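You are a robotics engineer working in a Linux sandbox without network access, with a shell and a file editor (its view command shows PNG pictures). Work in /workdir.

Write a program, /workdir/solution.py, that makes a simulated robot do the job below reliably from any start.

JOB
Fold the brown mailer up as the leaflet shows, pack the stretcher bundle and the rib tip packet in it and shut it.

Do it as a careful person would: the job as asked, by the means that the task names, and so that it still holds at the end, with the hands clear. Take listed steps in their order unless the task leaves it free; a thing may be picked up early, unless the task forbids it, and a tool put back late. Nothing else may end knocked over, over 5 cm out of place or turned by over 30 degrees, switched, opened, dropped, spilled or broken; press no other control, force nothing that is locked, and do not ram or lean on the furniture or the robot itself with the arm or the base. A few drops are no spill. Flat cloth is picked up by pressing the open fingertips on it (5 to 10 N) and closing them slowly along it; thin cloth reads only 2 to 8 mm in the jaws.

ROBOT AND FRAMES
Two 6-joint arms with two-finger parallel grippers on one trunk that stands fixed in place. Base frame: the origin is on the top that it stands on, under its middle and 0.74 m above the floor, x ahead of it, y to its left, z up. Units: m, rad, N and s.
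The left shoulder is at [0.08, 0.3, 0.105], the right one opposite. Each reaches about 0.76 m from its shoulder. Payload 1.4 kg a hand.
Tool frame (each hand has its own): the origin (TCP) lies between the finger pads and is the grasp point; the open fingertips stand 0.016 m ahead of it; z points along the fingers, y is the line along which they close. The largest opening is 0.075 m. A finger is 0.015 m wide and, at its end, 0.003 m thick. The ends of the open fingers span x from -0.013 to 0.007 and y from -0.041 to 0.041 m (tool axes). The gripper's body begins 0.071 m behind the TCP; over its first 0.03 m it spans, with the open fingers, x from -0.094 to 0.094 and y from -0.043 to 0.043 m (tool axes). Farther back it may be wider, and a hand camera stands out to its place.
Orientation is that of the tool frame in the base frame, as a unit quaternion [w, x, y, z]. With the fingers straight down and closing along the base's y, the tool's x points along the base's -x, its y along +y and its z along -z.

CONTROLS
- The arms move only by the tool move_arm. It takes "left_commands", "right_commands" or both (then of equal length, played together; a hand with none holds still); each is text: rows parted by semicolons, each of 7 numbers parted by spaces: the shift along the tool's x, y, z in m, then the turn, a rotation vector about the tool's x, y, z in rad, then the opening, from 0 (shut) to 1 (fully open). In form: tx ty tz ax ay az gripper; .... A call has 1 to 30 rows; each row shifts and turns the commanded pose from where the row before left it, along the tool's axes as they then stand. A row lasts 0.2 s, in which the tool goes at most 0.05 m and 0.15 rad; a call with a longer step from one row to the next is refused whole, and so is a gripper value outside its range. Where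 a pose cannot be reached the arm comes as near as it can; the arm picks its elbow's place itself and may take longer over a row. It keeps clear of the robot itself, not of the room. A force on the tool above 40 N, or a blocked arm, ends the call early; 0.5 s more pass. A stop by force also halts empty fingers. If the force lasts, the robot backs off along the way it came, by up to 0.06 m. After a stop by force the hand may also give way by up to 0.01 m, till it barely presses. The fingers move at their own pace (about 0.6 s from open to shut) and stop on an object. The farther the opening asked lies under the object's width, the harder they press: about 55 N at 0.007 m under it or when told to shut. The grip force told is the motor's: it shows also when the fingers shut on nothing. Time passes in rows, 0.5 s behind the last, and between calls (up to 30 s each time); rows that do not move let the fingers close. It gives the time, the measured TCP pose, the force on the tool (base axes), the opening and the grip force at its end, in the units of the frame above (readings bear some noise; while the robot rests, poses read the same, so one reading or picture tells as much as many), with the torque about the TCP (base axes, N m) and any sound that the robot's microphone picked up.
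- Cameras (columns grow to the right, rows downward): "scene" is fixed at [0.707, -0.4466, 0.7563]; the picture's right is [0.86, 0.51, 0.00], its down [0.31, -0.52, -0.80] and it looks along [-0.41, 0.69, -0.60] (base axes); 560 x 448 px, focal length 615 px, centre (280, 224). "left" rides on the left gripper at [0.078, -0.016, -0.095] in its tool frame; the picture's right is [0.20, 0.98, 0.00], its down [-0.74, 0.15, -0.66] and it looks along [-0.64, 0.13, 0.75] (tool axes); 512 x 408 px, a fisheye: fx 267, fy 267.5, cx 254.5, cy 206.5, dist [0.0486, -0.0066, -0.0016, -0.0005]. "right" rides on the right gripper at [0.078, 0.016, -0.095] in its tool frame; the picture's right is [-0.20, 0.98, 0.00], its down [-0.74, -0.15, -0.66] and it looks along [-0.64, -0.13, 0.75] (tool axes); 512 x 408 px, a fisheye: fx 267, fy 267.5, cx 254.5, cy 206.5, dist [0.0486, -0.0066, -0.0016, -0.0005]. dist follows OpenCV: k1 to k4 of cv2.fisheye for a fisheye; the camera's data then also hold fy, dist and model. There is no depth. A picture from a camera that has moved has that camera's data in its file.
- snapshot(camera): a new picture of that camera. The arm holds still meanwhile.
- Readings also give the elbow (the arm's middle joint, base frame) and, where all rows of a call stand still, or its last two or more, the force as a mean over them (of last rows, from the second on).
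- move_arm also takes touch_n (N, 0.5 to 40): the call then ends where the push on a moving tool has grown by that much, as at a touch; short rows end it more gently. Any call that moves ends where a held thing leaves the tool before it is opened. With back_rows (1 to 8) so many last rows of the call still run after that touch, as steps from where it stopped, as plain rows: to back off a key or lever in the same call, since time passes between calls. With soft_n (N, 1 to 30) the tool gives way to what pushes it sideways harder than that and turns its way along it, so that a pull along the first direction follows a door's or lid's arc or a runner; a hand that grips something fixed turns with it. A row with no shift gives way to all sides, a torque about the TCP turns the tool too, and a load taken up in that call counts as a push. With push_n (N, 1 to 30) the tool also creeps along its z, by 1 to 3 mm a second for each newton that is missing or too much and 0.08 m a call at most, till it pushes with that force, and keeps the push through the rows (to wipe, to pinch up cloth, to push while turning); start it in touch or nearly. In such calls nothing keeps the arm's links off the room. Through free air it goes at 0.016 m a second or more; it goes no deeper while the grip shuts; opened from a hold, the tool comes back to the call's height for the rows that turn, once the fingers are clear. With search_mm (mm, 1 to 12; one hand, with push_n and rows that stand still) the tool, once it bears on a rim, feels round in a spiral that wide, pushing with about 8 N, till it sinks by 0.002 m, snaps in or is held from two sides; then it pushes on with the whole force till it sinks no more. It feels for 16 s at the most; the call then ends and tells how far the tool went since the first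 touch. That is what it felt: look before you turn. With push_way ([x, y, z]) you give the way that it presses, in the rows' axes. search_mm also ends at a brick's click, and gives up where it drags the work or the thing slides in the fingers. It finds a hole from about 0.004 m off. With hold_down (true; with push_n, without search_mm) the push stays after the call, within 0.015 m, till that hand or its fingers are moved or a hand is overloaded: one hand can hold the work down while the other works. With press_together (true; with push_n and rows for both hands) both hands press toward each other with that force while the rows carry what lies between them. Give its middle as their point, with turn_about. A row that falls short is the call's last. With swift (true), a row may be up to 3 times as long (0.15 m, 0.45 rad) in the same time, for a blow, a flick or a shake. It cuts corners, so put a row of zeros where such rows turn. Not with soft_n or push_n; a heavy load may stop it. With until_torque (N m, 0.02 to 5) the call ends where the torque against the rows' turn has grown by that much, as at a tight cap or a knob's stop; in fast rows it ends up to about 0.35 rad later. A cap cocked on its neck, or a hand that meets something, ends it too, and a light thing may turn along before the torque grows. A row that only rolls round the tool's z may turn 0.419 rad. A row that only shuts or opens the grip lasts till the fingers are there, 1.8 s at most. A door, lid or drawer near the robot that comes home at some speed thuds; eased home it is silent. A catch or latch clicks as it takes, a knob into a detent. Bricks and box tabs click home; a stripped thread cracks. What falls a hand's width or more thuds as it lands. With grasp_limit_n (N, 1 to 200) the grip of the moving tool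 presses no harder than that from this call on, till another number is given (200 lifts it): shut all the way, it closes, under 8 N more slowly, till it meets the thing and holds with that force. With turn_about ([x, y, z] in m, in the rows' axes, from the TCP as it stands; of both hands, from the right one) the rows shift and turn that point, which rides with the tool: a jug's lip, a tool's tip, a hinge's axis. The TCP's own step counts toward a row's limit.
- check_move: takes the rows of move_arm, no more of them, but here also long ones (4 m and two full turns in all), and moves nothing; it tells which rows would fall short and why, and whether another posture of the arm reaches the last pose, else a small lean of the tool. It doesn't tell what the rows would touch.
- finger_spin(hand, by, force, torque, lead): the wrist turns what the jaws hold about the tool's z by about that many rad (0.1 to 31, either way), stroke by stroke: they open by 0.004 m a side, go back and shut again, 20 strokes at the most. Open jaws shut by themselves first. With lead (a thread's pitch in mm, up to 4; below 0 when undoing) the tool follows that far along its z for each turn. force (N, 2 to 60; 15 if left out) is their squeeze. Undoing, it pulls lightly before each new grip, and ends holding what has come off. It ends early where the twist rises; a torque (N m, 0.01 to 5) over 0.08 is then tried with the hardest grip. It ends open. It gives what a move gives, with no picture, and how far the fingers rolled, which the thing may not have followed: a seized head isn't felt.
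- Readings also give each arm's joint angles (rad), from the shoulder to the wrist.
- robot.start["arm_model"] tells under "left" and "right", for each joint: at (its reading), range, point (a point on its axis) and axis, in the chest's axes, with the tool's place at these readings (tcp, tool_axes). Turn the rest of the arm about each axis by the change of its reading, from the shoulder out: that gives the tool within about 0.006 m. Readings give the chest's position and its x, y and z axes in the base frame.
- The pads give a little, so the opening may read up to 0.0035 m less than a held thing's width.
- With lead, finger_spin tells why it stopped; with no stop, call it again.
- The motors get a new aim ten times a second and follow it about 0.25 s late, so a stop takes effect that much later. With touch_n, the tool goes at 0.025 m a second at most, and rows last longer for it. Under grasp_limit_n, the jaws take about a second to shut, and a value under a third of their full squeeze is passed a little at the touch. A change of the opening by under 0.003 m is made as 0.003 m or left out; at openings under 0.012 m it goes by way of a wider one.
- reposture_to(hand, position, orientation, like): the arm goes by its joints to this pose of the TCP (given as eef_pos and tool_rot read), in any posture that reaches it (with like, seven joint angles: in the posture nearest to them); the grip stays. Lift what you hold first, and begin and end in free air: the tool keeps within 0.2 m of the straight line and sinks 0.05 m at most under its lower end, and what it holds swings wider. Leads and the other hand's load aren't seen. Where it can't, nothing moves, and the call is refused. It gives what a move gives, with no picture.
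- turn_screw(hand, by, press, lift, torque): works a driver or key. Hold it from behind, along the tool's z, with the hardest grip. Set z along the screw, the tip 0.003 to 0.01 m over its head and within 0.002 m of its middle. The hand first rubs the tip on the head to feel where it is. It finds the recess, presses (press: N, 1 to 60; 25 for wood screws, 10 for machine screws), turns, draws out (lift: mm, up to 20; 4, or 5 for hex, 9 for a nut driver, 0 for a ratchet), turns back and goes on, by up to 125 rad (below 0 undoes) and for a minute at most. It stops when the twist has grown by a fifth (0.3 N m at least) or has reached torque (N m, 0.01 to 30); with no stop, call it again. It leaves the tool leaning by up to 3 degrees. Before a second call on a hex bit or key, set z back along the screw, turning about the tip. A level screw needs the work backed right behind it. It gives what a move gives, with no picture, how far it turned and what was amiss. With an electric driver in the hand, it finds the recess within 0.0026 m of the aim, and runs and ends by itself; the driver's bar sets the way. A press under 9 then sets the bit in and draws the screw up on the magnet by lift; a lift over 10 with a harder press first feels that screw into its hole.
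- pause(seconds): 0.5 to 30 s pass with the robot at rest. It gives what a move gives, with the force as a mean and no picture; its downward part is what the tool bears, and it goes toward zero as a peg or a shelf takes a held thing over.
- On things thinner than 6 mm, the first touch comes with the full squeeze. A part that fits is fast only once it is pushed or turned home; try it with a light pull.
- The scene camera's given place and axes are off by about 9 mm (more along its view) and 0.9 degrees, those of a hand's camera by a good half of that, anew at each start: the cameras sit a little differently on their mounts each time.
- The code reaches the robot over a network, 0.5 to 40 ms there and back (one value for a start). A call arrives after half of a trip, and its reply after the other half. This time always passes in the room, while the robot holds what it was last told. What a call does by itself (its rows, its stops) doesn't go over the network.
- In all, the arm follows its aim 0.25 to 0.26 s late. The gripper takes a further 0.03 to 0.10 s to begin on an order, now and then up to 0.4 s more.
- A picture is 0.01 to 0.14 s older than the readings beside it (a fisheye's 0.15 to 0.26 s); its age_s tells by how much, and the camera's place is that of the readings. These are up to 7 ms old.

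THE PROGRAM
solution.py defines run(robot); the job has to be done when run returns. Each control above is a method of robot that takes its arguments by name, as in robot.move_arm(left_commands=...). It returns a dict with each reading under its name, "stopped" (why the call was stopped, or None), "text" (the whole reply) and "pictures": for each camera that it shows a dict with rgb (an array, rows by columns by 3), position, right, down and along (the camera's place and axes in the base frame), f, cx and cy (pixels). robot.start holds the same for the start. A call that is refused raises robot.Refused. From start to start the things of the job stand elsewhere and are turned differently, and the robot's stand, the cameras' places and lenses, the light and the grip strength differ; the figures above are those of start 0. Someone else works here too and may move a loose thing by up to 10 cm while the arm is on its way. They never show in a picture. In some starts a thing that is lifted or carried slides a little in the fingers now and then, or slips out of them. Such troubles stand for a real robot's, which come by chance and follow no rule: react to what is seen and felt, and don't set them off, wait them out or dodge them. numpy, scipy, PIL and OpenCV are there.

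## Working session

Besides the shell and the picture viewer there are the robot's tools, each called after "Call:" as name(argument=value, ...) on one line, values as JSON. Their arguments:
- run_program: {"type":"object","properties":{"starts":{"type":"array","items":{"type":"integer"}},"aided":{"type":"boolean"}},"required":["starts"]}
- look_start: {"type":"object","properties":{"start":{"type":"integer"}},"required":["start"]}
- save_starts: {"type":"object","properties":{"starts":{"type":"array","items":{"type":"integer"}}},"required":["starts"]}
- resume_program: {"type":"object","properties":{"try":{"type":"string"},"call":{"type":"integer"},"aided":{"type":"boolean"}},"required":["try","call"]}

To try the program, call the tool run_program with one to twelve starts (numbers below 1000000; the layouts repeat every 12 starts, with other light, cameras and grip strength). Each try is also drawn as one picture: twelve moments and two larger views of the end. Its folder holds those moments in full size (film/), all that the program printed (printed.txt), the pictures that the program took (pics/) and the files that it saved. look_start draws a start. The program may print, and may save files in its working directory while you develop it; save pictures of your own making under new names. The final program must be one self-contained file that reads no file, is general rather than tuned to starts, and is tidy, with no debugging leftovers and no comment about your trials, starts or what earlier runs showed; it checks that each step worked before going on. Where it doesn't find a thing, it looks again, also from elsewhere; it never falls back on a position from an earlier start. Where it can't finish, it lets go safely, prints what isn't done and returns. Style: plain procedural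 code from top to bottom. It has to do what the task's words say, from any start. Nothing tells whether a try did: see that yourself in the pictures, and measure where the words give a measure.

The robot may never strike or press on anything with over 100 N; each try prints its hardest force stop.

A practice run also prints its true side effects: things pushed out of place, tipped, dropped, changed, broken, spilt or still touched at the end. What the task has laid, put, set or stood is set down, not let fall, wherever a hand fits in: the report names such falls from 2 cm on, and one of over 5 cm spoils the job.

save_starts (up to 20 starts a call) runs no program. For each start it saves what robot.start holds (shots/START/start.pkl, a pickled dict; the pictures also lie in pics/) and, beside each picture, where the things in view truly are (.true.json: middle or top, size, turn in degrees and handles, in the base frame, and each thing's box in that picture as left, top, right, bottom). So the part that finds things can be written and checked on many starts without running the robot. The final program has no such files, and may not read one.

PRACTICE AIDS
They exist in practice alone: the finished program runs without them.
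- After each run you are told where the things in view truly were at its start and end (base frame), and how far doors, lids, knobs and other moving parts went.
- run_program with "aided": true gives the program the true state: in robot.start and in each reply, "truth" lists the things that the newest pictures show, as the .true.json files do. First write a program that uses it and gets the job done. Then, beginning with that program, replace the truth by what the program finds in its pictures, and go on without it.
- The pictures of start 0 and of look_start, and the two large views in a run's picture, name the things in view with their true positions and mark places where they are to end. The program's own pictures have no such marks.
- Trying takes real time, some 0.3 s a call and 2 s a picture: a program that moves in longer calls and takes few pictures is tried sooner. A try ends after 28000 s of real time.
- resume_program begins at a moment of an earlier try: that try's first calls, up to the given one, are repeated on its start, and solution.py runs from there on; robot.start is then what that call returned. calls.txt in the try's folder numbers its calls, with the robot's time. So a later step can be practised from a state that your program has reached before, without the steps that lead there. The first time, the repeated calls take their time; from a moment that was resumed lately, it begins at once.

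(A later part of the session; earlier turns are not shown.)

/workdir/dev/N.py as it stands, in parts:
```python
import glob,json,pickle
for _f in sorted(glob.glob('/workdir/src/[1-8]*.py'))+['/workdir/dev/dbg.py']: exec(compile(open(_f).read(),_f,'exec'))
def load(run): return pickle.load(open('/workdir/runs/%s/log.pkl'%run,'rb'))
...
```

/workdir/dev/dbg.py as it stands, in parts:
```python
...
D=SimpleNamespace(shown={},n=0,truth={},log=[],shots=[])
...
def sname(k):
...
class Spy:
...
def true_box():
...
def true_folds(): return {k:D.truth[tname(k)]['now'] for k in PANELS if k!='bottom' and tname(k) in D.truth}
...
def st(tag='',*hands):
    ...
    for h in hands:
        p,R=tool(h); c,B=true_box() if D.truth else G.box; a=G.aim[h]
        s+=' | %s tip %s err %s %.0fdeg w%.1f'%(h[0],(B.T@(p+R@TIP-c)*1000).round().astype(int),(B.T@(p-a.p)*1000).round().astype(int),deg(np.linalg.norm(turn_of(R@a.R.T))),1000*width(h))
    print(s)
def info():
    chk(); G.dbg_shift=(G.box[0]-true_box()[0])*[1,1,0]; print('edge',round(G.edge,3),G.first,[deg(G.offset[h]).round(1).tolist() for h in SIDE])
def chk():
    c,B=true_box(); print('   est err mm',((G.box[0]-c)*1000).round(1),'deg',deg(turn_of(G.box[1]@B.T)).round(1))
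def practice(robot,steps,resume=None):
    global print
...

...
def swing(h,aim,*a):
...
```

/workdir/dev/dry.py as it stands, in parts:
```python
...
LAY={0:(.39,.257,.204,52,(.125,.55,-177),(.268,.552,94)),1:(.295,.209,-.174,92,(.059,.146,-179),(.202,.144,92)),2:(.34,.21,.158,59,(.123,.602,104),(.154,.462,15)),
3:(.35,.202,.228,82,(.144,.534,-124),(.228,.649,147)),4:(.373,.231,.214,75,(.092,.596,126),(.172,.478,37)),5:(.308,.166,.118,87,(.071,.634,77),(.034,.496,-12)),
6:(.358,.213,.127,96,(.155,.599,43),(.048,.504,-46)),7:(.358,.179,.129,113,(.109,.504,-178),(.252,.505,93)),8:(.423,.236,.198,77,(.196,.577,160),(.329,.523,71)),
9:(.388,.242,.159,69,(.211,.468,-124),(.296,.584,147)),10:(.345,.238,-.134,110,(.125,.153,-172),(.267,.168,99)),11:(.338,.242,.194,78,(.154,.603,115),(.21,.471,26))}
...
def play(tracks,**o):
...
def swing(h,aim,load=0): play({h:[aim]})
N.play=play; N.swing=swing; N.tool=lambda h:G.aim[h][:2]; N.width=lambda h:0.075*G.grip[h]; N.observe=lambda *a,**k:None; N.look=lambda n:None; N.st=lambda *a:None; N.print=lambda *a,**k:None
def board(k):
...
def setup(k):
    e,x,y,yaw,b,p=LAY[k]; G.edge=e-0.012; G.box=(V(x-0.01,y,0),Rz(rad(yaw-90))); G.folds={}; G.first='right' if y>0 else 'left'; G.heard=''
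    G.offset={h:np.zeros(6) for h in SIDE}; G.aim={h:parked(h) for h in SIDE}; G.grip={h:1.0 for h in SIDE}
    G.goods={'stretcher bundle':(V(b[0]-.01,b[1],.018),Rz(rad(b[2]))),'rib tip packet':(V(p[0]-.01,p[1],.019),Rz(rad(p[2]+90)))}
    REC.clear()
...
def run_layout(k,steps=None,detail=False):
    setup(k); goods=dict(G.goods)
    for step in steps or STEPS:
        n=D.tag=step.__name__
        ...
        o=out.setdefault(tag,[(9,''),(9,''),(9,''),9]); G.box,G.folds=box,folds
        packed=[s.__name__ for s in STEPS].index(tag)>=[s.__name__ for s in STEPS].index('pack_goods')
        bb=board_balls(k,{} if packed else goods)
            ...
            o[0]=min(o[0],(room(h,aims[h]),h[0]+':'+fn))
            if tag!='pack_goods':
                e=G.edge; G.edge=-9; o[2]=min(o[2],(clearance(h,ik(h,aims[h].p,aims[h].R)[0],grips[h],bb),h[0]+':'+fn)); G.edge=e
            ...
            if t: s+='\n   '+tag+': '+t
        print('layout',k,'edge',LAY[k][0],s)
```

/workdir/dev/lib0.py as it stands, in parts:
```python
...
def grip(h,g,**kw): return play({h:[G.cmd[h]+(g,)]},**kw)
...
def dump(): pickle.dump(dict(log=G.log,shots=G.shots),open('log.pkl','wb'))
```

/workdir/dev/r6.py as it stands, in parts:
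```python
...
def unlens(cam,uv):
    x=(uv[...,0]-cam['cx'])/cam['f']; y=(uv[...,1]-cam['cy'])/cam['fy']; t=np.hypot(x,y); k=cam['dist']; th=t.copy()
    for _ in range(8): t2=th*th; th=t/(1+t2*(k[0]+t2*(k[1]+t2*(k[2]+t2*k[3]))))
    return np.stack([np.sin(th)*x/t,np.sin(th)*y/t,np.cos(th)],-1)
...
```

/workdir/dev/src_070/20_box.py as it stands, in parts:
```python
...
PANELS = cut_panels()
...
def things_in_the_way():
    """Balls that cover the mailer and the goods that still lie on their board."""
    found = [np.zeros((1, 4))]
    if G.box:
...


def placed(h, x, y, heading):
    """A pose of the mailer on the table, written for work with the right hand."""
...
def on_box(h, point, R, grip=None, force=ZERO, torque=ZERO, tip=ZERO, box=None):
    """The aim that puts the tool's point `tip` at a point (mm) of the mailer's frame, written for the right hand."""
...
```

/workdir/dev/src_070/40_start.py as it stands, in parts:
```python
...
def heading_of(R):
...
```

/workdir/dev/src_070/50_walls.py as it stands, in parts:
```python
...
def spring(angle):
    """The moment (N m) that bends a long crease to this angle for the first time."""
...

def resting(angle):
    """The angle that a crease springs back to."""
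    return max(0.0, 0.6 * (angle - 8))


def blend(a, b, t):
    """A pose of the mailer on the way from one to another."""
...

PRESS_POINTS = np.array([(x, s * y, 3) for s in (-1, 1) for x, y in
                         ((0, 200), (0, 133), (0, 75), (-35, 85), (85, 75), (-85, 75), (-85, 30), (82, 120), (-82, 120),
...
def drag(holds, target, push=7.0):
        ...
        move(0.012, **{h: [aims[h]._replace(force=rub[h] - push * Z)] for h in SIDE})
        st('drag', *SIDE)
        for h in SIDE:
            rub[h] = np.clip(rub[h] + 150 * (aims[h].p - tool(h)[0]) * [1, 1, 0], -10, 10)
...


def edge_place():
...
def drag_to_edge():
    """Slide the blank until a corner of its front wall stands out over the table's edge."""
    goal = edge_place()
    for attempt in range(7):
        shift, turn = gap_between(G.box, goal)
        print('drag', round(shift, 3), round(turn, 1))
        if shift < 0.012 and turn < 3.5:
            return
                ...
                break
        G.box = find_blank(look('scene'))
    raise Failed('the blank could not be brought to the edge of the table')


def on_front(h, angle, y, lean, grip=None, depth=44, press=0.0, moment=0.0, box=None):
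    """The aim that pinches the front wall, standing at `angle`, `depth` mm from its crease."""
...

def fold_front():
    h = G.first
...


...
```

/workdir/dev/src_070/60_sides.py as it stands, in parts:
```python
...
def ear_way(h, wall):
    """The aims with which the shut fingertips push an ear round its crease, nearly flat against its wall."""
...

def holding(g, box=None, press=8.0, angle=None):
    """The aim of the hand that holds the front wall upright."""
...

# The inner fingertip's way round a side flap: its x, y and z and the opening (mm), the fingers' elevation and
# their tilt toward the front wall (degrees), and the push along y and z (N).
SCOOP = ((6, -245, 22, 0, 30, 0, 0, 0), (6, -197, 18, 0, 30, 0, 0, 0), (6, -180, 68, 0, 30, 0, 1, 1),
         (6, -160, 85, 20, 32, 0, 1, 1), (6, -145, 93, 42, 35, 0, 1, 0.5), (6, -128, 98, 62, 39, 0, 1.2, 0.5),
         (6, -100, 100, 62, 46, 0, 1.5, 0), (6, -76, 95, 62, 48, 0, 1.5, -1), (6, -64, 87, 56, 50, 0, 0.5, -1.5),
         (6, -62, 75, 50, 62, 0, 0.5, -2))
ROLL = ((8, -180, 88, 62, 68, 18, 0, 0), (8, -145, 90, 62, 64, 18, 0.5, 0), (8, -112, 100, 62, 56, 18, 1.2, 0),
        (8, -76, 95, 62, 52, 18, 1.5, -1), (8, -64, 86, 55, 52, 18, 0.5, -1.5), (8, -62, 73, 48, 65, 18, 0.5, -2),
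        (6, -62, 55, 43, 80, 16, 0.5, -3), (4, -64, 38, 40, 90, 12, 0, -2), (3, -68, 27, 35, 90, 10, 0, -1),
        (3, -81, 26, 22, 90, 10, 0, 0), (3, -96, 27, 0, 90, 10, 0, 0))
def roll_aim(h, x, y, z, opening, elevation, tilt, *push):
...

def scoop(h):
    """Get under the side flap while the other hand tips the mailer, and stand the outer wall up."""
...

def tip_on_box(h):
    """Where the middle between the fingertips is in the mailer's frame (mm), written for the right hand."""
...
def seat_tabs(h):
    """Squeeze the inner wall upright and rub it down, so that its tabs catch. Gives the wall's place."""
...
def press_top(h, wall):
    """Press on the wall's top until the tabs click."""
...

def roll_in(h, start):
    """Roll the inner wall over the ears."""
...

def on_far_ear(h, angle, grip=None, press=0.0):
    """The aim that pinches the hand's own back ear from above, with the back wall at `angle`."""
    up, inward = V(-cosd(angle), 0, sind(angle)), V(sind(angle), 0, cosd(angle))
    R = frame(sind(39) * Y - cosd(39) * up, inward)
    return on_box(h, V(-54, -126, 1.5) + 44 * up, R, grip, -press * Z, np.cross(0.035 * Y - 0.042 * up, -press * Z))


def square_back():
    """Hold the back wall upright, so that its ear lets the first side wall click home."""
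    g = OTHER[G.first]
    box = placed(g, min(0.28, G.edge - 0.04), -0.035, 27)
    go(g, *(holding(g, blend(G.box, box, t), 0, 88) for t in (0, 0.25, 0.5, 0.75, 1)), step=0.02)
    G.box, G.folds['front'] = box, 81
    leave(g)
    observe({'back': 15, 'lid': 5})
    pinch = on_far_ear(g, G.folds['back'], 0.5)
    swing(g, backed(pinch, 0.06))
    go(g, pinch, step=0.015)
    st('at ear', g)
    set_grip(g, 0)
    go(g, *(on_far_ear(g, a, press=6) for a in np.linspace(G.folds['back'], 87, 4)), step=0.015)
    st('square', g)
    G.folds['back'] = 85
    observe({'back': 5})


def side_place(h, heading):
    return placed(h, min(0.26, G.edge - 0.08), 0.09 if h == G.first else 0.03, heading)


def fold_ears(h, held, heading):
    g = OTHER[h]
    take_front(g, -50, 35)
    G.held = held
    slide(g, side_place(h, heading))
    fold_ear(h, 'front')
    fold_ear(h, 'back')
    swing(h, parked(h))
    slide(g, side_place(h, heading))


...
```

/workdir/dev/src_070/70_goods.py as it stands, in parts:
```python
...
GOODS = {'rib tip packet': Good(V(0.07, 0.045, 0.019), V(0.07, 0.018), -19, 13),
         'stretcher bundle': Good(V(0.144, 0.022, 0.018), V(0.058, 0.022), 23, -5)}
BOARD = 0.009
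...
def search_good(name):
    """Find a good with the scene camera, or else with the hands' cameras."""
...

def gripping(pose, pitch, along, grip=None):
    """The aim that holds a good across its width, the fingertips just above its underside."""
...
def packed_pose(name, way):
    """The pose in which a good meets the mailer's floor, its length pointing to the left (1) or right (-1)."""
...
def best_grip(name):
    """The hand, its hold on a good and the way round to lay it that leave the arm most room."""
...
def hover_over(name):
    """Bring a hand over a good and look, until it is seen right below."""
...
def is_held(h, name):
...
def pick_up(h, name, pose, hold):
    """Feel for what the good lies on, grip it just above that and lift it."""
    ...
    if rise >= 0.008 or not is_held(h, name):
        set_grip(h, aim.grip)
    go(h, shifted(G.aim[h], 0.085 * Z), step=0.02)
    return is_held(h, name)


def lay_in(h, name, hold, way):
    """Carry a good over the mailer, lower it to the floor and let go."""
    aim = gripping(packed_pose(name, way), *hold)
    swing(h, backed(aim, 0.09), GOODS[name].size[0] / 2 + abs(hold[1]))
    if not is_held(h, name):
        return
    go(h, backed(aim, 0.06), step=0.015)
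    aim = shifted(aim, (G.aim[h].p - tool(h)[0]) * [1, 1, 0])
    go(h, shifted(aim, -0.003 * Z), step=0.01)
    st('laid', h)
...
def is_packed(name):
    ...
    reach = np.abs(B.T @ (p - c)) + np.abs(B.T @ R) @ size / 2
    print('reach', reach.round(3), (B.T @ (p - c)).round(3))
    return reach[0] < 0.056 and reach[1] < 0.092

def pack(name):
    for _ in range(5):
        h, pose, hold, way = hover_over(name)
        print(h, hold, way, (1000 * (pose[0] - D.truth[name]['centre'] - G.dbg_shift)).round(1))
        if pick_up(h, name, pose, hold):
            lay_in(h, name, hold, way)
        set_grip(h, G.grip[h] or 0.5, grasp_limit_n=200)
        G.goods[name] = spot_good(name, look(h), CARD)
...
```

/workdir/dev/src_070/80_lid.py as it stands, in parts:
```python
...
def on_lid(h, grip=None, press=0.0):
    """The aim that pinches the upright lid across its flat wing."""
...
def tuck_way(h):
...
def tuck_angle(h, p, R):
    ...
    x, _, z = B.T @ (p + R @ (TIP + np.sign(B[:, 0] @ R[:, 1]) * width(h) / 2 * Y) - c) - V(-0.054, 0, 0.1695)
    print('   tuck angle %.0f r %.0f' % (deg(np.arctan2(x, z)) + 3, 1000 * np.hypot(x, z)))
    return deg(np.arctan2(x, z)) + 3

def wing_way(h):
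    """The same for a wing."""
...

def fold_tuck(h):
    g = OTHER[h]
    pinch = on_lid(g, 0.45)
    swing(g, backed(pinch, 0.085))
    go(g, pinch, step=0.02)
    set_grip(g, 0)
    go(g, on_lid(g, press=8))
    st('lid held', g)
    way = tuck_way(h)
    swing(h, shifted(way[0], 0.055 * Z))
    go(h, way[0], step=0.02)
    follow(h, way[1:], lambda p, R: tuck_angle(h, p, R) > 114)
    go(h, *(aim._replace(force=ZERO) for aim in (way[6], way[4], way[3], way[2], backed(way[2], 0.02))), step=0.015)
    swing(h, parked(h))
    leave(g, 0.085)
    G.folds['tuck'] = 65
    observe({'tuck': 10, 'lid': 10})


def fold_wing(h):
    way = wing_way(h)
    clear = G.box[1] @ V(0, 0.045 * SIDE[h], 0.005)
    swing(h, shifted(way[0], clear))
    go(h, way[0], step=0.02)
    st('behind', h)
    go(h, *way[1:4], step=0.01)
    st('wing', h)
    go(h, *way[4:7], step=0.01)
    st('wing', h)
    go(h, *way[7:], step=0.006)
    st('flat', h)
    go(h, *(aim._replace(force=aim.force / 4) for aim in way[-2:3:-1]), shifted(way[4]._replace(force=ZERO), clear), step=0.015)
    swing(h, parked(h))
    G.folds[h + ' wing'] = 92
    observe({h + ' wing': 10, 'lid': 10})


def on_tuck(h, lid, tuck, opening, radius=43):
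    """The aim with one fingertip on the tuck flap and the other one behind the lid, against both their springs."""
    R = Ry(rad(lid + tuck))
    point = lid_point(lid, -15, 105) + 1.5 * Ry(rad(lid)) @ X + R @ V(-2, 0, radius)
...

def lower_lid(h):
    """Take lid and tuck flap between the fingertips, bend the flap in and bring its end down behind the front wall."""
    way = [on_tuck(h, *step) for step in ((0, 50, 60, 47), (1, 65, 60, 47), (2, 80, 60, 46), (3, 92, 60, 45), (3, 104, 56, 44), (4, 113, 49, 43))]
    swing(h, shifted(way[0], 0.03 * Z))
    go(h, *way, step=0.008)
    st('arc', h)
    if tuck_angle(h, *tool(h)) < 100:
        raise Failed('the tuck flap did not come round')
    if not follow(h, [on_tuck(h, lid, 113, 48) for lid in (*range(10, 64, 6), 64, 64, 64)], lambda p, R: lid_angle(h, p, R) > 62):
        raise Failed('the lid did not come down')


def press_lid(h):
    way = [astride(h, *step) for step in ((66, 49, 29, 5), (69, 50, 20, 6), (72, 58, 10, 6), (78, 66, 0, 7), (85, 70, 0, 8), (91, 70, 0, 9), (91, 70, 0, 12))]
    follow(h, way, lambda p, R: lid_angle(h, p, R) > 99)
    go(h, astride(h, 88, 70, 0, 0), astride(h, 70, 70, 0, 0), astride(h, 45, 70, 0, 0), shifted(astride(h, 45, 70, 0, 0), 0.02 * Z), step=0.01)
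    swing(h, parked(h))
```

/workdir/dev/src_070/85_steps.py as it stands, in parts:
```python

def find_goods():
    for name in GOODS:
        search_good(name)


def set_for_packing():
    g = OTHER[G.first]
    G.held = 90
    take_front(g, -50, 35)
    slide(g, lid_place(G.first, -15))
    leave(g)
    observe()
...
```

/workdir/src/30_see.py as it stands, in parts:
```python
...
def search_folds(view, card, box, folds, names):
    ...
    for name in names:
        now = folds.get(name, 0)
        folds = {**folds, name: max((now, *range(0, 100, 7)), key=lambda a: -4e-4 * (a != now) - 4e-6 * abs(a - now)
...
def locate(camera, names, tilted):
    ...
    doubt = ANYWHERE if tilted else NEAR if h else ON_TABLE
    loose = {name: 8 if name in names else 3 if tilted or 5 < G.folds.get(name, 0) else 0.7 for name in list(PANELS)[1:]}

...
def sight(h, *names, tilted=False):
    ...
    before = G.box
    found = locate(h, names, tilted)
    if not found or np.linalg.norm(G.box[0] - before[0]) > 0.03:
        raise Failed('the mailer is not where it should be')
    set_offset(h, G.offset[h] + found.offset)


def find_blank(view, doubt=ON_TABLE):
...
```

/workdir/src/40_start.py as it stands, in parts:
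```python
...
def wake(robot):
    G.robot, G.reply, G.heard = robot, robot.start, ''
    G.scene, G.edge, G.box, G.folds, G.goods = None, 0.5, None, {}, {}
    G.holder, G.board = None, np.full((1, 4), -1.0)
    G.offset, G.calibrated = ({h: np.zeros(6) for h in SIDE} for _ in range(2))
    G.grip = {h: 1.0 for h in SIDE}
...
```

```bash
cd /workdir; python3 - <<'E'
s=open('src/30_see.py').read()
s=s.replace('''    found = locate(h, names, tilted)
    if not found or np.linalg.norm(G.box[0] - before[0]) > 0.03:
        raise Failed('the mailer is not where it should be')
    set_offset(h, G.offset[h] + found.offset)
''','''    found = locate(h, names, tilted)
    if not (found or observe(tilted=tilted)) or np.linalg.norm(G.box[0] - before[0]) > 0.035:
        raise Failed('the mailer is not where it should be')
    if found:
        set_offset(h, G.offset[h] + found.offset)
''')
s=s.replace("5 < G.folds.get(name, 0)","G.folds[name] > 5").replace("now = folds.get(name, 0)","now = folds[name]")
open('src/30_see.py','w').write(s)

s=open('src/20_box.py').read()
s=s.replace('''    """Balls that cover the mailer and the goods that still lie on their board."""
    found = [np.zeros((1, 4))]''','''    """Balls that cover the mailer, the board and the goods that still lie on it."""
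    found = [G.board]''')
open('src/20_box.py','w').write(s)

s=open('src/40_start.py').read()
s=s.replace('''    G.scene, G.edge, G.box, G.folds, G.goods = None, 0.5, None, {}, {}
    G.holder, G.board = None, np.full((1, 4), -1.0)
''','''    G.scene, G.edge, G.box, G.folds, G.goods = None, 0.5, None, dict.fromkeys(PANELS, 0), {}
    G.holder, G.carried, G.board = None, None, np.zeros((1, 4))
''')
open('src/40_start.py','w').write(s)

s=open('src/50_walls.py').read()
s=s.replace('''def resting(angle):
    """The angle that a crease springs back to."""
    return max(0.0, 0.6 * (angle - 8))


''','')
s=s.replace('''PRESS_POINTS =''','''def find_place(box, work):
    """The pose nearest to `box` in which the mailer is clear of the board and the hands have room for some aims."""
    (c, B), outline = G.box, outline_of(G.folds)[::3]

    def worth(change):
        p, R = box[0] + change * [1, 1, 0], Rz(change[2] / 0.12) @ box[1]
        gaps = [cdist(p + outline @ R.T, G.board[:, :3]).min() - 0.02]
        for h, aim in work:
            aim = Aim(p + R @ B.T @ (aim.p - c), R @ B.T @ aim.R)
            arm = fine_balls(h, ik(h, aim.p, aim.R)[0], 0.3)
            gaps += [room(h, aim) - 0.024, (cdist(arm[:, :3], G.board[:, :3]) - arm[:, 3:] - G.board[:, 3]).min() - 0.006]
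        return 10 * min(0, *gaps) - np.linalg.norm(change), (p, R)

    best = worth(ZERO)
    for change in sorted(itertools.product((-2, 0, 1), range(-10, 11), range(-4, 5)), key=np.linalg.norm):
        if -np.linalg.norm(change) / 100 > best[0]:
            best = max(best, worth(V(*change) / 100), key=lambda found: found[0])
    print('   place', (1000 * (best[1][0] - box[0])).round(), round(heading_of(best[1][1]) - heading_of(box[1])), round(1000 * best[0]))  # dbg
    return best[1]


PRESS_POINTS =''')
s=s.replace("        G.box = find_blank(look('scene'))\n","                G.box = target\n        find_mailer()\n").replace('''                break
                G.box = target
''','''                G.box = target
                break
''')
s=s.replace("        print('drag', round(shift, 3), round(turn, 1))\n","        print('drag', round(shift, 3), round(turn, 1))  # dbg\n").replace("for attempt in range(7)","for _ in range(8)")
s=s.replace("        st('drag', *SIDE)\n","")
a=s.index('def fold_front')
s=s[:a]+'''def check_pinch(h):
    if not 0.001 < width(h) < 0.007:
        raise Failed('the %s hand has no hold of the card' % h)


def take(h, pinch, *names, distance=0.07, rise=0.0, tilted=False):
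    """Look from close by, then pinch the card; `pinch` gives the aim for what is known of the mailer."""
    swing(h, shifted(backed(pinch(), distance), rise * Z))
    sight(h, *names, tilted=tilted)
    go(h, backed(pinch(), distance), pinch(), step=0.018)
    st('before pinch', h)
    set_grip(h, 0)
    check_pinch(h)


def leave(h, distance=0.06):
    """Stop pressing, let go, draw back and park."""
    slack = G.aim[h]._replace(force=ZERO, torque=ZERO)
    go(h, slack, slack, slack._replace(grip=max(0.45, G.grip[h])), grasp_limit_n=200)
    go(h, slack, backed(slack, distance), step=0.025)
    swing(h, parked(h))
    if G.holder == h:
        G.holder = None


def fold_front():
    """Fold the front wall far over and hold it there for a while, so that it then stands upright."""
    h = G.first
    if G.folds['front'] < 60:
        drag_to_edge()

    def pinch():
        aim = on_front(h, G.folds['front'], 60, 38, 0.45)
        return aim._replace(R=aim.R @ Rz(rad(-4) * SIDE[h]))

    take(h, pinch, distance=0.05, rise=0.1)
    home = find_place(placed(h, min(0.28, G.edge - 0.04), 0.14, 0), [(h, on_front(h, a, 60, 38)) for a in (90, 145)])
    start = G.folds['front']
    go(h, *(on_front(h, a, 60, 38, press=2 + spring(a) / 0.1, moment=spring(a), box=blend(G.box, home, (a - max(40, start)) / 65))
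            for a in np.arange(148, start, -5)[::-1]), step=0.02)
    st('fold', h)
    G.box = home
    check_pinch(h)
    G.reply = G.robot.pause(seconds=30)
    st('held', h)
    go(h, *(on_front(h, a, 60, 38, press=(a - 80) / 10, moment=(a - 88) / 100) for a in range(138, 87, -10)), step=0.02)
    leave(h)
    expect({'front': 86})


def on_back_ear(h, angle, grip=None, press=0.0, moment=0.0, box=None):
    """The aim that pinches the hand's own back ear, and the wing beside it, with the back wall at `angle`."""
    up, outward = V(-cosd(angle), 0, sind(angle)), V(-sind(angle), 0, -cosd(angle))
    bent = turned(-rad(np.interp(angle, (115, 150), (0, 14))) * up)
    R = bent @ frame(sind(57) * Y - cosd(57) * up, outward)
    torque = np.cross(0.035 * Y - 0.046 * up, -press * Z) + moment * Y
    return on_box(h, V(-54, -97, 1.5) + 46 * up - 23 * bent @ Y, R, grip, -press * Z, torque, box=box)


def rolled(h, box, angle, pivot):
    """The mailer with a hand's own side lifted, turned about a line `pivot` mm beyond its middle."""
    point, R = for_hand(h, pivot / 1000 * Y, Rx(-rad(angle)))
    return box[0] + box[1] @ (point - R @ point), box[1] @ R


def fold_back():
    """One hand tips the blank by its front wall, so that the other can pinch the back ear and fold the wall by it."""
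    h, g = G.first, OTHER[G.first]

    def handle(box, press=0.0):
        return on_front(g, G.folds['front'], 0, 25, press=press, box=box)

    take(g, lambda: handle(G.box)._replace(grip=0.5), 'front')
    G.holder = g
    home = find_place(placed(h, min(0.29, G.edge - 0.025), 0.125, 8), [(h, on_back_ear(h, a)) for a in (55, 100, 150)])
    raised = V(0.315, home[0][1] - 0.01 * SIDE[h], 0), Rz(-rad(4) * SIDE[h]) @ home[1]
    way = [rolled(h, blend(G.box, raised, t), 25 * t, 141) for t in np.linspace(0.2, 1, 5)]
    go(g, *map(handle, way), step=0.015)
    st('raised', g)
    G.box = way[-1]
    observe(g + ' outer', tilted=True)
    take(h, lambda: on_back_ear(h, G.folds['back'], 0.5), 'back', distance=0.06, tilted=True)
    way = [(t, G.folds['back'] * (1 - t) + 55 * t, blend(G.box, home, t)) for t in np.linspace(0.2, 1, 5)]
    move(0.015, **{h: [on_back_ear(h, a, None, 2 * t, spring(a), box) for t, a, box in way],
                   g: [handle(box, 3 * t ** 3) for t, a, box in way]})
    st('down', h, g)
    G.box = home
    G.folds.update({'back': 55, g + ' outer': 0})
    go(h, on_back_ear(h, 55, None, 6, spring(55)))
    leave(g)
    go(h, *(on_back_ear(h, a, None, 3 + spring(a) / 0.1, spring(a)) for a in range(60, 156, 5)), step=0.02)
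    st('fold', h)
    check_pinch(h)
    go(h, *(on_back_ear(h, a, press=(a - 80) / 10, moment=(a - 85) / 100) for a in range(145, 84, -10)), step=0.02)
    leave(h)
    expect({'back': 74})
'''
open('src/50_walls.py','w').write(s)

s=open('src/60_sides.py').read()
a=s.index('def holding'); b=s.index('# The inner fingertip')
s=s[:a]+'''def holding(g, box=None, press=8.0):
    """The aim of the hand that holds the front wall upright."""
    return on_front(g, 88, -50, 35, press=press, box=box)


def hold_at(g, box):
    """Slide the mailer to a place by its front wall and hold it down there."""
    if G.holder != g:
        take(g, lambda: on_front(g, G.folds['front'], -50, 35, 0.5), 'front')
        G.holder = g
    go(g, holding(g, press=0), *(holding(g, blend(G.box, box, t), 0) for t in (0.33, 0.67, 1)), holding(g, box), step=0.02)
    check_pinch(g)
    G.box, G.folds['front'] = box, 88
    observe('back')


def set_down_at(g, box):
    """Leave the mailer at a place."""
    shift, turn = gap_between(G.box, box)
    if shift > 0.015 or turn > 6:
        hold_at(g, box)
    if G.holder:
        leave(G.holder)
        observe('back', 'front')


def fold_ear(h, wall):
    clear = G.box[1] @ V(0, 0.07 * SIDE[h], 0.025)
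    swing(h, shifted(ear_way(h, wall)[0], clear))
    sight(h, wall)
    way = ear_way(h, wall)
    go(h, way[0], step=0.02)
    st('at ear', h)
    go(h, *way[1:], step=0.01)
    st('ear', h)
    square = way[4]._replace(force=ZERO)
    go(h, way[6]._replace(force=way[6].force / 2), square, shifted(square, clear), step=0.015)
    G.folds['%s %s ear' % (h, wall)] = 90


'''+s[b:]
a=s.index('def scoop'); b=s.index('def tip_on_box')
s=s[:a]+'''def side_place(h):
    """Where a hand can fold the ears and the flap on its own side."""
    box = placed(h, min(0.26, G.edge - 0.08), *((0.09, 10) if h == G.first else (0.03, 15)))
    aims = [ear_way(h, wall)[k] for wall in ('front', 'back') for k in (0, 8)] + [roll_aim(h, *SCOOP[k]) for k in (0, 1, 9)]
    return find_place(box, [(OTHER[h], holding(OTHER[h]))] + [(h, aim) for aim in aims])


def fold_ears(h):
    hold_at(OTHER[h], side_place(h))
    fold_ear(h, 'front')
    fold_ear(h, 'back')
    swing(h, parked(h))
    if h == G.first:
        G.folds['back'] = 56
    observe('back')
    expect({h + ' front ear': 90, h + ' back ear': 90})


def lift_flap(h):
    """Get under the side flap while the other hand tips the mailer, and curl it, so that it stays up by itself."""
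    g = OTHER[h]
    hold_at(g, side_place(h))
    swing(h, shifted(roll_aim(h, *SCOOP[0]), 0.045 * Z))
    sight(h)
    way = [roll_aim(h, *point) for point in SCOOP]
    go(g, holding(g, press=0), holding(g, rolled(h, G.box, 17, 141 if h == G.first else 101), 0.5), step=0.015)
    st('rolled', g)
    go(h, *way[:2], step=0.015)
    go(g, holding(g), step=0.015)
    st('level', h, g)
    go(h, *way[2:], step=0.013)
    st('curl', h)
    go(h, *way[8:5:-1], roll_aim(h, 6, -200, 100, 62, 50, 0, 0, 0), step=0.015)
    swing(h, parked(h))
    G.folds[h + ' top'] = 30
    expect({h + ' outer': 48})


'''+s[b:]
a=s.index('def roll_in')
s=s[:a]+'''def on_far_ear(h, angle, grip=None, press=0.0):
    """The aim that pinches the hand's own back ear from above, with the back wall at `angle`."""
    up, inward = V(-cosd(angle), 0, sind(angle)), V(sind(angle), 0, cosd(angle))
    R = frame(sind(39) * Y - cosd(39) * up, inward)
    return on_box(h, V(-54, -126, 1.5) + 44 * up, R, grip, -press * Z, np.cross(0.035 * Y - 0.042 * up, -press * Z))


def square_back(g):
    """Hold the back wall upright, since its ear would else keep the first side wall from clicking home."""
    h = OTHER[g]
    work = [(g, holding(g)), (g, on_far_ear(g, 55)), (g, on_far_ear(g, 88)), *((h, roll_aim(h, *ROLL[k])) for k in (0, 3, 10))]
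    set_down_at(g, find_place(placed(g, min(0.28, G.edge - 0.04), -0.035, 27), work))
    take(g, lambda: on_far_ear(g, G.folds['back'], 0.5), 'back', distance=0.06)
    G.holder = g
    go(g, *(on_far_ear(g, a, press=6) for a in np.linspace(G.folds['back'], 89, 4)), step=0.015)
    st('square', g)
    G.folds['back'] = 87
    observe()


def lock_side(h):
    """Roll the side flap over the ears and press its tabs home."""
    g = OTHER[h]
    if h == G.first:
        square_back(g)
    elif G.holder != g:
        hold_at(g, side_place(h))
    swing(h, backed(roll_aim(h, *ROLL[0]), 0.03))
    sight(h)
    way = [roll_aim(h, *point) for point in ROLL]
    go(h, *way[:4], step=0.013)
    st('over', h)
    go(h, *way[4:9], step=0.01)
    st('astride', h)
    follow(h, way[8:])
    G.folds[h + ' outer'] = 90
    if h != G.first:
        leave(g)
    G.heard = ''
    wall = seat_tabs(h)
    if 'click' not in G.heard and not press_top(h, wall):
        G.folds.update({h + ' outer': 50, h + ' top': 36, h + ' inner': 70})
        raise Failed('the side wall did not click home')
    G.folds.update({h + ' top': 90, h + ' inner': 90, 'front': 89, 'back': 89})
    swing(h, parked(h))
    if G.holder:
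        leave(g)
    expect({h + ' outer': 90})
'''
open('src/60_sides.py','w').write(s)

s=open('src/70_goods.py').read()
s=s.replace('''def gripping(pose''','''def find_goods():
    """Find the goods, and by them their board."""
    for name in GOODS:
        search_good(name)
    a, b = (pose[0] * [1, 1, 0] for pose in G.goods.values())
    along = unit(b - a)
    G.board = np.array([(*(p + side * np.cross(Z, along) + BOARD / 2 * Z), BOARD / 2)
                        for p in np.linspace(a - 0.035 * along, b + 0.086 * along, 22) for side in np.linspace(-0.05, 0.05, 9)])


def gripping(pose''')
s=s.replace('''        set_grip(h, aim.grip)
    go(h, shifted(G.aim[h], 0.085 * Z), step=0.02)
''','''        set_grip(h, aim.grip)
    G.carried = h, name, G.aim[h]
    go(h, shifted(G.aim[h], 0.085 * Z), step=0.02)
''')
s=s.replace("    print('reach', reach.round(3), (B.T @ (p - c)).round(3))\n","    print('reach', reach.round(3), (B.T @ (p - c)).round(3))  # dbg\n")
s=s.replace('''    for _ in range(5):
        h, pose, hold, way = hover_over(name)
        print(h, hold, way, (1000 * (pose[0] - D.truth[name]['centre'] - G.dbg_shift)).round(1))
        if pick_up(h, name, pose, hold):
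            lay_in(h, name, hold, way)
''','''    work = [(h, gripping(packed_pose(name, SIDE[h]), 12, 0)) for h in SIDE]
    set_down_at(OTHER[G.first], find_place(lid_place(G.first, -15), [(OTHER[G.first], holding(OTHER[G.first]))]))
    for _ in range(5):
        h, pose, hold, way = hover_over(name)
        dbg_good(name, h, hold, way, pose)  # dbg
        if pick_up(h, name, pose, hold):
            lay_in(h, name, hold, way)
        G.carried = None
''').replace("    work = [(h, gripping(packed_pose(name, SIDE[h]), 12, 0)) for h in SIDE]\n","")
s=s.replace('''    swing(h, backed(aim, 0.09), GOODS[name].size[0] / 2 + abs(hold[1]))
    if not is_held(h, name):
        return
''','''    swing(h, backed(aim, 0.09), GOODS[name].size[0] / 2 + abs(hold[1]))
    if not is_held(h, name):
        return
    sight(h)
    aim = gripping(packed_pose(name, way), *hold)
''')
open('src/70_goods.py','w').write(s)

s=open('src/80_lid.py').read()
s=s.replace("1000 * np.hypot(x, z)))\n","1000 * np.hypot(x, z)))  # dbg\n")
a=s.index('def fold_tuck'); b=s.index('def on_tuck')
s=s[:a]+'''def fold_tuck(h):
    g = OTHER[h]
    work = [(g, holding(g)), (g, on_lid(g)), *((h, aim) for aim in tuck_way(h)[::4])]
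    set_down_at(g, find_place(lid_place(h, -15), work))
    take(g, lambda: on_lid(g, 0.45), distance=0.085)
    G.holder = g
    go(g, on_lid(g, press=8))
    st('lid held', g)
    swing(h, shifted(tuck_way(h)[0], 0.055 * Z))
    sight(h)
    way = tuck_way(h)
    go(h, way[0], step=0.02)
    follow(h, way[1:], lambda p, R: tuck_angle(h, p, R) > 114)
    go(h, *(aim._replace(force=ZERO) for aim in (way[6], way[4], way[3], way[2], backed(way[2], 0.02))), step=0.015)
    G.folds['tuck'] = 60
    swing(h, parked(h))
    leave(g, 0.085)
    expect({'tuck': 60})


def fold_wing(h):
    g = OTHER[h]
    hold_at(g, find_place(lid_place(h, 20), [(g, holding(g)), *((h, aim) for aim in wing_way(h)[::3])]))
    clear = G.box[1] @ V(0, 0.045 * SIDE[h], 0.005)
    swing(h, shifted(wing_way(h)[0], clear))
    sight(h)
    way = wing_way(h)
    go(h, way[0], step=0.02)
    st('behind', h)
    go(h, *way[1:7], step=0.01)
    st('wing', h)
    go(h, *way[7:], step=0.006)
    st('flat', h)
    go(h, *(aim._replace(force=aim.force / 4) for aim in way[-2:3:-1]), shifted(way[4]._replace(force=ZERO), clear), step=0.015)
    G.folds[h + ' wing'] = 89
    swing(h, parked(h))
    expect({h + ' wing': 89})


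'''+s[b:]
a=s.index('def lower_lid')
s=s[:a]+'''def lower_lid(h):
    """Take lid and tuck flap between the fingertips, bend the flap in and bring its end down behind the front wall."""
    swing(h, shifted(on_tuck(h, G.folds['lid'], 50, 60, 47), 0.03 * Z))
    sight(h, 'tuck')
    lids = np.linspace(G.folds['lid'], np.clip(G.folds['lid'], 4, 34), 6)
    go(h, *(on_tuck(h, *step) for step in zip(lids, (50, 65, 80, 92, 104, 113), (60, 60, 60, 60, 56, 49), (47, 47, 46, 45, 44, 43))), step=0.008)
    st('arc', h)
    if not follow(h, [on_tuck(h, lid, 113, 48) for lid in (*np.arange(lids[-1] + 6, 63, 6), 64, 64, 64)], lambda p, R: lid_angle(h, p, R) > 62):
        raise Failed('the lid did not come down')


def shut_lid(h):
    g = OTHER[h]
    if G.folds['lid'] < 65:
        work = [(g, holding(g)), (h, on_tuck(h, 0, 50, 60)), (h, on_tuck(h, 64, 113, 48)), (h, astride(h, 91, 70, 0, 0))]
        set_down_at(g, find_place(lid_place(h, -2, 0.035), work))
        lower_lid(h)
    else:
        swing(h, shifted(astride(h, 60, 70, 0, 0), 0.03 * Z))
    way = [astride(h, *step) for step in ((66, 49, 29, 5), (69, 50, 20, 6), (72, 58, 10, 6), (78, 66, 0, 7), (85, 70, 0, 8), (91, 70, 0, 9), (91, 70, 0, 12))]
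    follow(h, [aim for aim in way if G.folds['lid'] < 65 or aim.grip > 0.8], lambda p, R: lid_angle(h, p, R) > 99)
    G.folds.update(lid=90, tuck=90)
    go(h, astride(h, 88, 70, 0, 0), astride(h, 70, 70, 0, 0), astride(h, 45, 70, 0, 0), shifted(astride(h, 45, 70, 0, 0), 0.02 * Z), step=0.01)
    swing(h, parked(h))
    G.reply = G.robot.pause(seconds=3)
    observe('lid')
    if G.folds['lid'] < 83:
        raise Failed('the lid does not stay shut')
'''
open('src/80_lid.py','w').write(s)

open('src/85_steps.py','w').write('''

# ---------------------------------------------------------------- the job

def let_go():
    """Put back what is carried, release the mailer and park both hands."""
    for h in sorted(SIDE, key=lambda h: h == G.holder):
        try:
            G.aim[h] = Aim(*tool(h))
            if G.carried and G.carried[0] == h and is_held(*G.carried[:2]):
                swing(h, shifted(G.carried[2], 0.085 * Z), 0.09)
                go(h, G.carried[2], step=0.015)
                set_grip(h, (width(h) + 0.02) / 0.075)
            if np.linalg.norm(G.aim[h].p - parked(h).p) > 0.03:
                leave(h)
            anchor(h, parked(h))
        except (Failed, G.robot.Refused) as trouble:
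            print('The %s hand could not draw back: %s' % (h, trouble))
    G.holder = G.carried = None


def find_mailer(*names):
    """Find the mailer and some of its folds with the scene camera, or else with the hands' cameras."""
    found = observe(*names)
    for h, heading in itertools.product(SIDE, (140, 90)):
        if not found:
            swing(h, Aim(*for_hand(h, V(0.3, 0, 0.28), downward(heading, 15)), 1.0))
            found = locate(h, names, False)
            swing(h, parked(h))
    if not found:
        raise Failed('the mailer is nowhere to be seen')


def steps():
    """The steps in the leaflet's order: what each is for, its function and argument, and the folds that it moves."""
    h, g = G.first, OTHER[G.first]
    found = [('the front wall', fold_front, (), ['front']), ('the back wall', fold_back, (), ['back'])]
    for k in (h, g):
        found += [('the %s ears' % k, fold_ears, [k], ['back', k + ' front ear', k + ' back ear']),
                  ('the %s flap' % k, lift_flap, [k], [k + ' outer']),
                  ('the %s side wall' % k, lock_side, [k], ['back', k + ' outer'])]
    found += [('the ' + name, pack, [name], []) for name in GOODS]
    found += [('the tuck flap', fold_tuck, [h], ['tuck'])]
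    found += [('the %s wing' % k, fold_wing, [k], [k + ' wing']) for k in (g, h)]
    return found + [('the lid', shut_lid, [h], ['lid', 'tuck'])]


def attempt(what, step, arguments, names):
    for left in range(3, -1, -1):
        try:
            return step(*arguments)
        except (Failed, G.robot.Refused) as trouble:
            print('Trouble with %s: %s.' % (what, trouble))
            st('FAILED', *SIDE)
            if not left:
                raise
        let_go()
        find_mailer(*names)
''')

s=open('dev/dbg.py').read()
a=s.index('def practice')
s=s[:a]+'''def dbg_good(name,h,hold,way,pose):
    print(name,h,hold,way,(1000*(pose[0]-D.truth[name]['centre']-G.dbg_shift)).round(1) if name in D.truth else '')
def info():
    G.dbg_shift=0
    if D.truth: chk(); G.dbg_shift=(G.box[0]-true_box()[0])*[1,1,0]
    print('edge',round(G.edge,3),G.first,[deg(G.offset[h]).round(1).tolist() for h in SIDE])
def save(tag):
    pickle.dump(dict(state(),n=D.n,truth=D.truth),open('s%d.pkl'%D.n,'wb')); st('== '+tag+' done t=%.0f'%G.reply['time_s'])
def practice(robot,first=0,last=99,resume=None,extra=[],limit=1500):
    global print
    import builtins
    out=open('log.txt','w'); troubles=[]
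    def print(*a):
        builtins.print(*a,file=out,flush=True)
        if str(a[0]).startswith('Trouble'):
            troubles.append('%d %s'%(D.n,a[0][13:]))
            if G.reply['time_s']>limit or len(troubles)>getattr(D,'patience',4): raise RuntimeError('enough')
    robot=Spy(robot); D.live=True; end='all done'
    try:
        if resume:
            s=pickle.load(open('/workdir/runs/%s.pkl'%resume,'rb')); D.n=s.pop('n'); D.truth={**s.pop('truth'),**D.truth}; G.__dict__.update(s); G.robot=robot
            G.aim={h:Aim(*a) for h,a in G.aim.items()}
        else:
            D.tag='start'; wake(robot); calibrate(); info(); find_goods(); save('start')
        for k,step in list(enumerate(steps()))[first:last]:
            D.tag=step[0]; attempt(*step); save('%d %s'%(k,step[0]))
        for step in extra: D.tag=step.__name__; step(); save(D.tag)
    except Exception as e: print(traceback.format_exc()[-500:]); st('FAILED','left','right'); end='FAILED in %s: %r'%(D.tag,e)
    finally: builtins.print(end,D.n,troubles); pickle.dump(dict(log=D.log,shots=D.shots),open('log.pkl','wb'))

_locate=locate
def locate(camera,names,tilted):
    """vision, compared with the truth"""
    D.obs=(camera,names,tilted); before=G.box
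    f=_locate(camera,names,tilted); D.obs=None
    if not getattr(D,'live',False): return f
    s='   %d %s'%(D.n,camera[0].upper())+(' %d/%d m%.2f'%(f.support,f.traced,f.missing) if f else ' NOT FOUND '+' '.join('%d/%d m%.2f'%(f.support,f.traced,f.missing) for f in D.tries))
    if f: s+=' moved %.0f'%(1000*np.linalg.norm(G.box[0]-before[0]))
    if f and D.truth:
        c,B=true_box(); F=true_folds()
        s+=' err %s %.1f '%(((G.box[0]-c)*1000).round().astype(int),deg(turn_of(G.box[1]@B.T))[2])+' '.join('%s%+.0f'%(sname(n),G.folds[n]-v) for n,v in F.items() if abs(G.folds[n]-v)>(3 if n in names else 9))
    if f and camera in SIDE: s+=' dq %s'%deg(f.offset).round(1)
    print(s); return f
'''
s=s.replace('''def info():
    chk(); G.dbg_shift=(G.box[0]-true_box()[0])*[1,1,0]; print('edge',round(G.edge,3),G.first,[deg(G.offset[h]).round(1).tolist() for h in SIDE])
''','')
s=s.replace("        p,R=tool(h); c,B=true_box() if D.truth else G.box; a=G.aim[h]","        p,R=tool(h); c,B=G.box; a=G.aim[h]")
open('dev/dbg.py','w').write(s)
open('dev/x0.py','w').write('''def linger():
    G.reply=G.robot.pause(seconds=30); look('scene')
def run(robot): practice(robot,extra=[linger])
''')

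s=open('dev/dry.py').read()
s=s.replace("N.look=lambda n:None;","N.look=lambda n:None; N.sight=N.check_pinch=N.search_good=N.find_mailer=lambda *a,**k:None; N.follow=lambda h,aims,*a:N.go(h,*aims); G.robot=SimpleNamespace(pause=lambda **k:None); N.drag_to_edge=lambda:setattr(G,'box',N.edge_place());")
s=s.replace("N.print=lambda *a,**k:None","N.print=lambda *a,**k:PL.append('%s %s'%(D.tag[4:],a[1:])) if 'place' in a[0] and (a[3] or a[2]) else None; PL=[]")
s=s.replace("G.folds={}; G.first","G.folds=dict.fromkeys(PANELS,0); G.holder=None; PL.clear(); G.first")
s=s.replace("G.goods={'stretcher bundle':(V(b[0]-.01,b[1],.018),Rz(rad(b[2]))),'rib tip packet':(V(p[0]-.01,p[1],.019),Rz(rad(p[2]+90)))}","G.goods={'rib tip packet':(V(p[0]-.01,p[1],.019),Rz(rad(p[2]+90))),'stretcher bundle':(V(b[0]-.01,b[1],.018),Rz(rad(b[2])))}; find_goods()")
a=s.index("    for step in steps or STEPS"); b=s.index("    out={}")
s=s[:a]+'''    tags=[]
    for n,step,args,_ in N.steps():
        D.tag=n; tags.append(n)
        if step is N.pack:
            name=args[0]; g=OTHER[G.first]
            set_down_at(g, find_place(lid_place(G.first, -15), [(g, holding(g))]))
            h,pose,hold,way=best_grip(name)
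            for a in (gripping(pose,*hold,.6),gripping(packed_pose(name,way),*hold)): play({h:[shifted(a,0.085*Z),a]})
            swing(h,parked(h)); del G.goods[name]; continue
        try: step(*args)
        except Failed as e: print('fail',n,e)
'''+s[b:]
s=s.replace("packed=[s.__name__ for s in STEPS].index(tag)>=[s.__name__ for s in STEPS].index('pack_goods')","packed=tags.index(tag)>=8").replace("if tag!='pack_goods':","if tag[4:] not in GOODS:")
s=s.replace("print('layout',k,'edge',LAY[k][0],s)","print('layout',k,'edge',LAY[k][0],s,'\\n   places:',PL)")
open('dev/dry.py','w').write(s)
E
sed -i '1i\\n' src/60_sides.py src/70_goods.py src/80_lid.py; cd dev; (python3 dry.py 22 1 10 5 > /tmp/a.txt 2>&1 & python3 dry.py 22 0 8 11 > /tmp/b.txt 2>&1; wait; cat /tmp/a.txt /tmp/b.txt)
```

```text
layout 1 edge 0.295 
   the back wall: room -26(l:swing)
   the left side wall: room -3(r:swing)
   the right flap: room -6(r:swing) hand-board 8(l:lift_flap)
   the right side wall: room -8(r:swing)
   the stretcher bundle: room 13(l:run_layout)
   the tuck flap: room -12(r:leave)
   the right wing: room -0(r:swing)
   the left wing: room -2(l:swing) apart -9(hold_at) 
   places: ['front wall (array([  0., -20.,   0.]), 0, -21)', 'back wall (array([  0., -20.,   0.]), -14, -36)', 'left ears (array([ 10., -70.,   0.]), -5, -73)', 'left flap (array([ 10., -70.,   0.]), -5, -73)', 'left side wall (array([10.,  0.,  0.]), 0, -82)', 'right ears (array([  0., -70.,   0.]), 0, -70)', 'right flap (array([  0., -70.,   0.]), 0, -70)', 'rib tip packet (array([  0., -30.,   0.]), 0, -30)', 'stretcher bundle (array([  0., -30.,   0.]), 0, -30)', 'tuck flap (array([ 10., -30.,   0.]), 0, -32)', 'right wing (array([ 10., -30.,   0.]), 0, -32)', 'left wing (array([ 10., -20.,   0.]), -14, -37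)', 'lid (array([0., 0., 0.]), -5, -10)']
layout 10 edge 0.345 
   the back wall: room -36(l:swing) hand-board 11(l:fold_back)
   the left ears: room -37(l:fold_ear)
   the left flap: room -8(l:swing)
   the left side wall: room 17(l:swing)
   the right flap: hand-board 9(l:lift_flap)
   the right side wall: room -9(r:swing)
   the stretcher bundle: room 16(l:run_layout)
   the tuck flap: room 14(r:leave)
   the left wing: apart -9(hold_at) 
   places: ['back wall (array([  0., -40.,   0.]), 14, -50)', 'left ears (array([  0., -10.,   0.]), -19, -44)', 'left flap (array([ 10., -10.,   0.]), -19, -42)', 'right ears (array([  0., -40.,   0.]), -5, -41)', 'right flap (array([  0., -40.,   0.]), -5, -41)', 'rib tip packet (array([  0., -10.,   0.]), 0, -10)', 'stretcher bundle (array([  0., -10.,   0.]), 0, -10)', 'tuck flap (array([  0., -10.,   0.]), 0, -10)', 'right wing (array([  0., -10.,   0.]), -5, -14)', 'left wing (array([  0., -20.,   0.]), 0, -20)']
layout 5 edge 0.308 
   the back wall: room -38(r:swing)
   the right flap: room 5(l:lift_flap)
   the right side wall: room 6(l:swing)
   the left flap: room 9(r:lift_flap)
   the left side wall: room 1(l:swing)
   the rib tip packet: room 3(l:run_layout)
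   the tuck flap: room 21(l:leave)
   the left wing: room 17(l:swing)
   the right wing: room 17(r:swing) apart -9(set_grip) 
   places: ['back wall (array([10., 20.,  0.]), 10, -30)', 'right ears (array([0., 0., 0.]), 5, -10)', 'right flap (array([0., 0., 0.]), 5, -10)', 'right side wall (array([10., 10.,  0.]), 0, -14)']
layout 0 edge 0.39 
   the back wall: room -46(r:swing)
   the right side wall: room 17(r:swing)
   the left ears: room 20(l:fold_ear)
   the left side wall: room -23(l:swing)
   the left wing: room 20(l:swing)
   the right wing: room 20(r:swing) apart -9(hold_at) 
   places: ['back wall (array([ 0., 10.,  0.]), 10, -22)']
layout 8 edge 0.423 
   the back wall: room -46(r:swing)
   the right side wall: room 17(r:swing)
   the left ears: room 20(l:fold_ear)
   the left side wall: room -23(l:swing)
   the left wing: room 20(l:swing)
   the right wing: room 20(r:swing) apart -9(hold_at) 
   places: ['back wall (array([ 0., 10.,  0.]), 10, -22)']
layout 11 edge 0.338 
   the back wall: room -46(r:swing)
   the right side wall: room 17(r:swing)
   the left side wall: room -14(l:swing)
   the left wing: room 20(l:swing)
   the right wing: room 20(r:swing) apart -9(hold_at) 
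   places: ['back wall (array([ 0., 10.,  0.]), 10, -22)']
```

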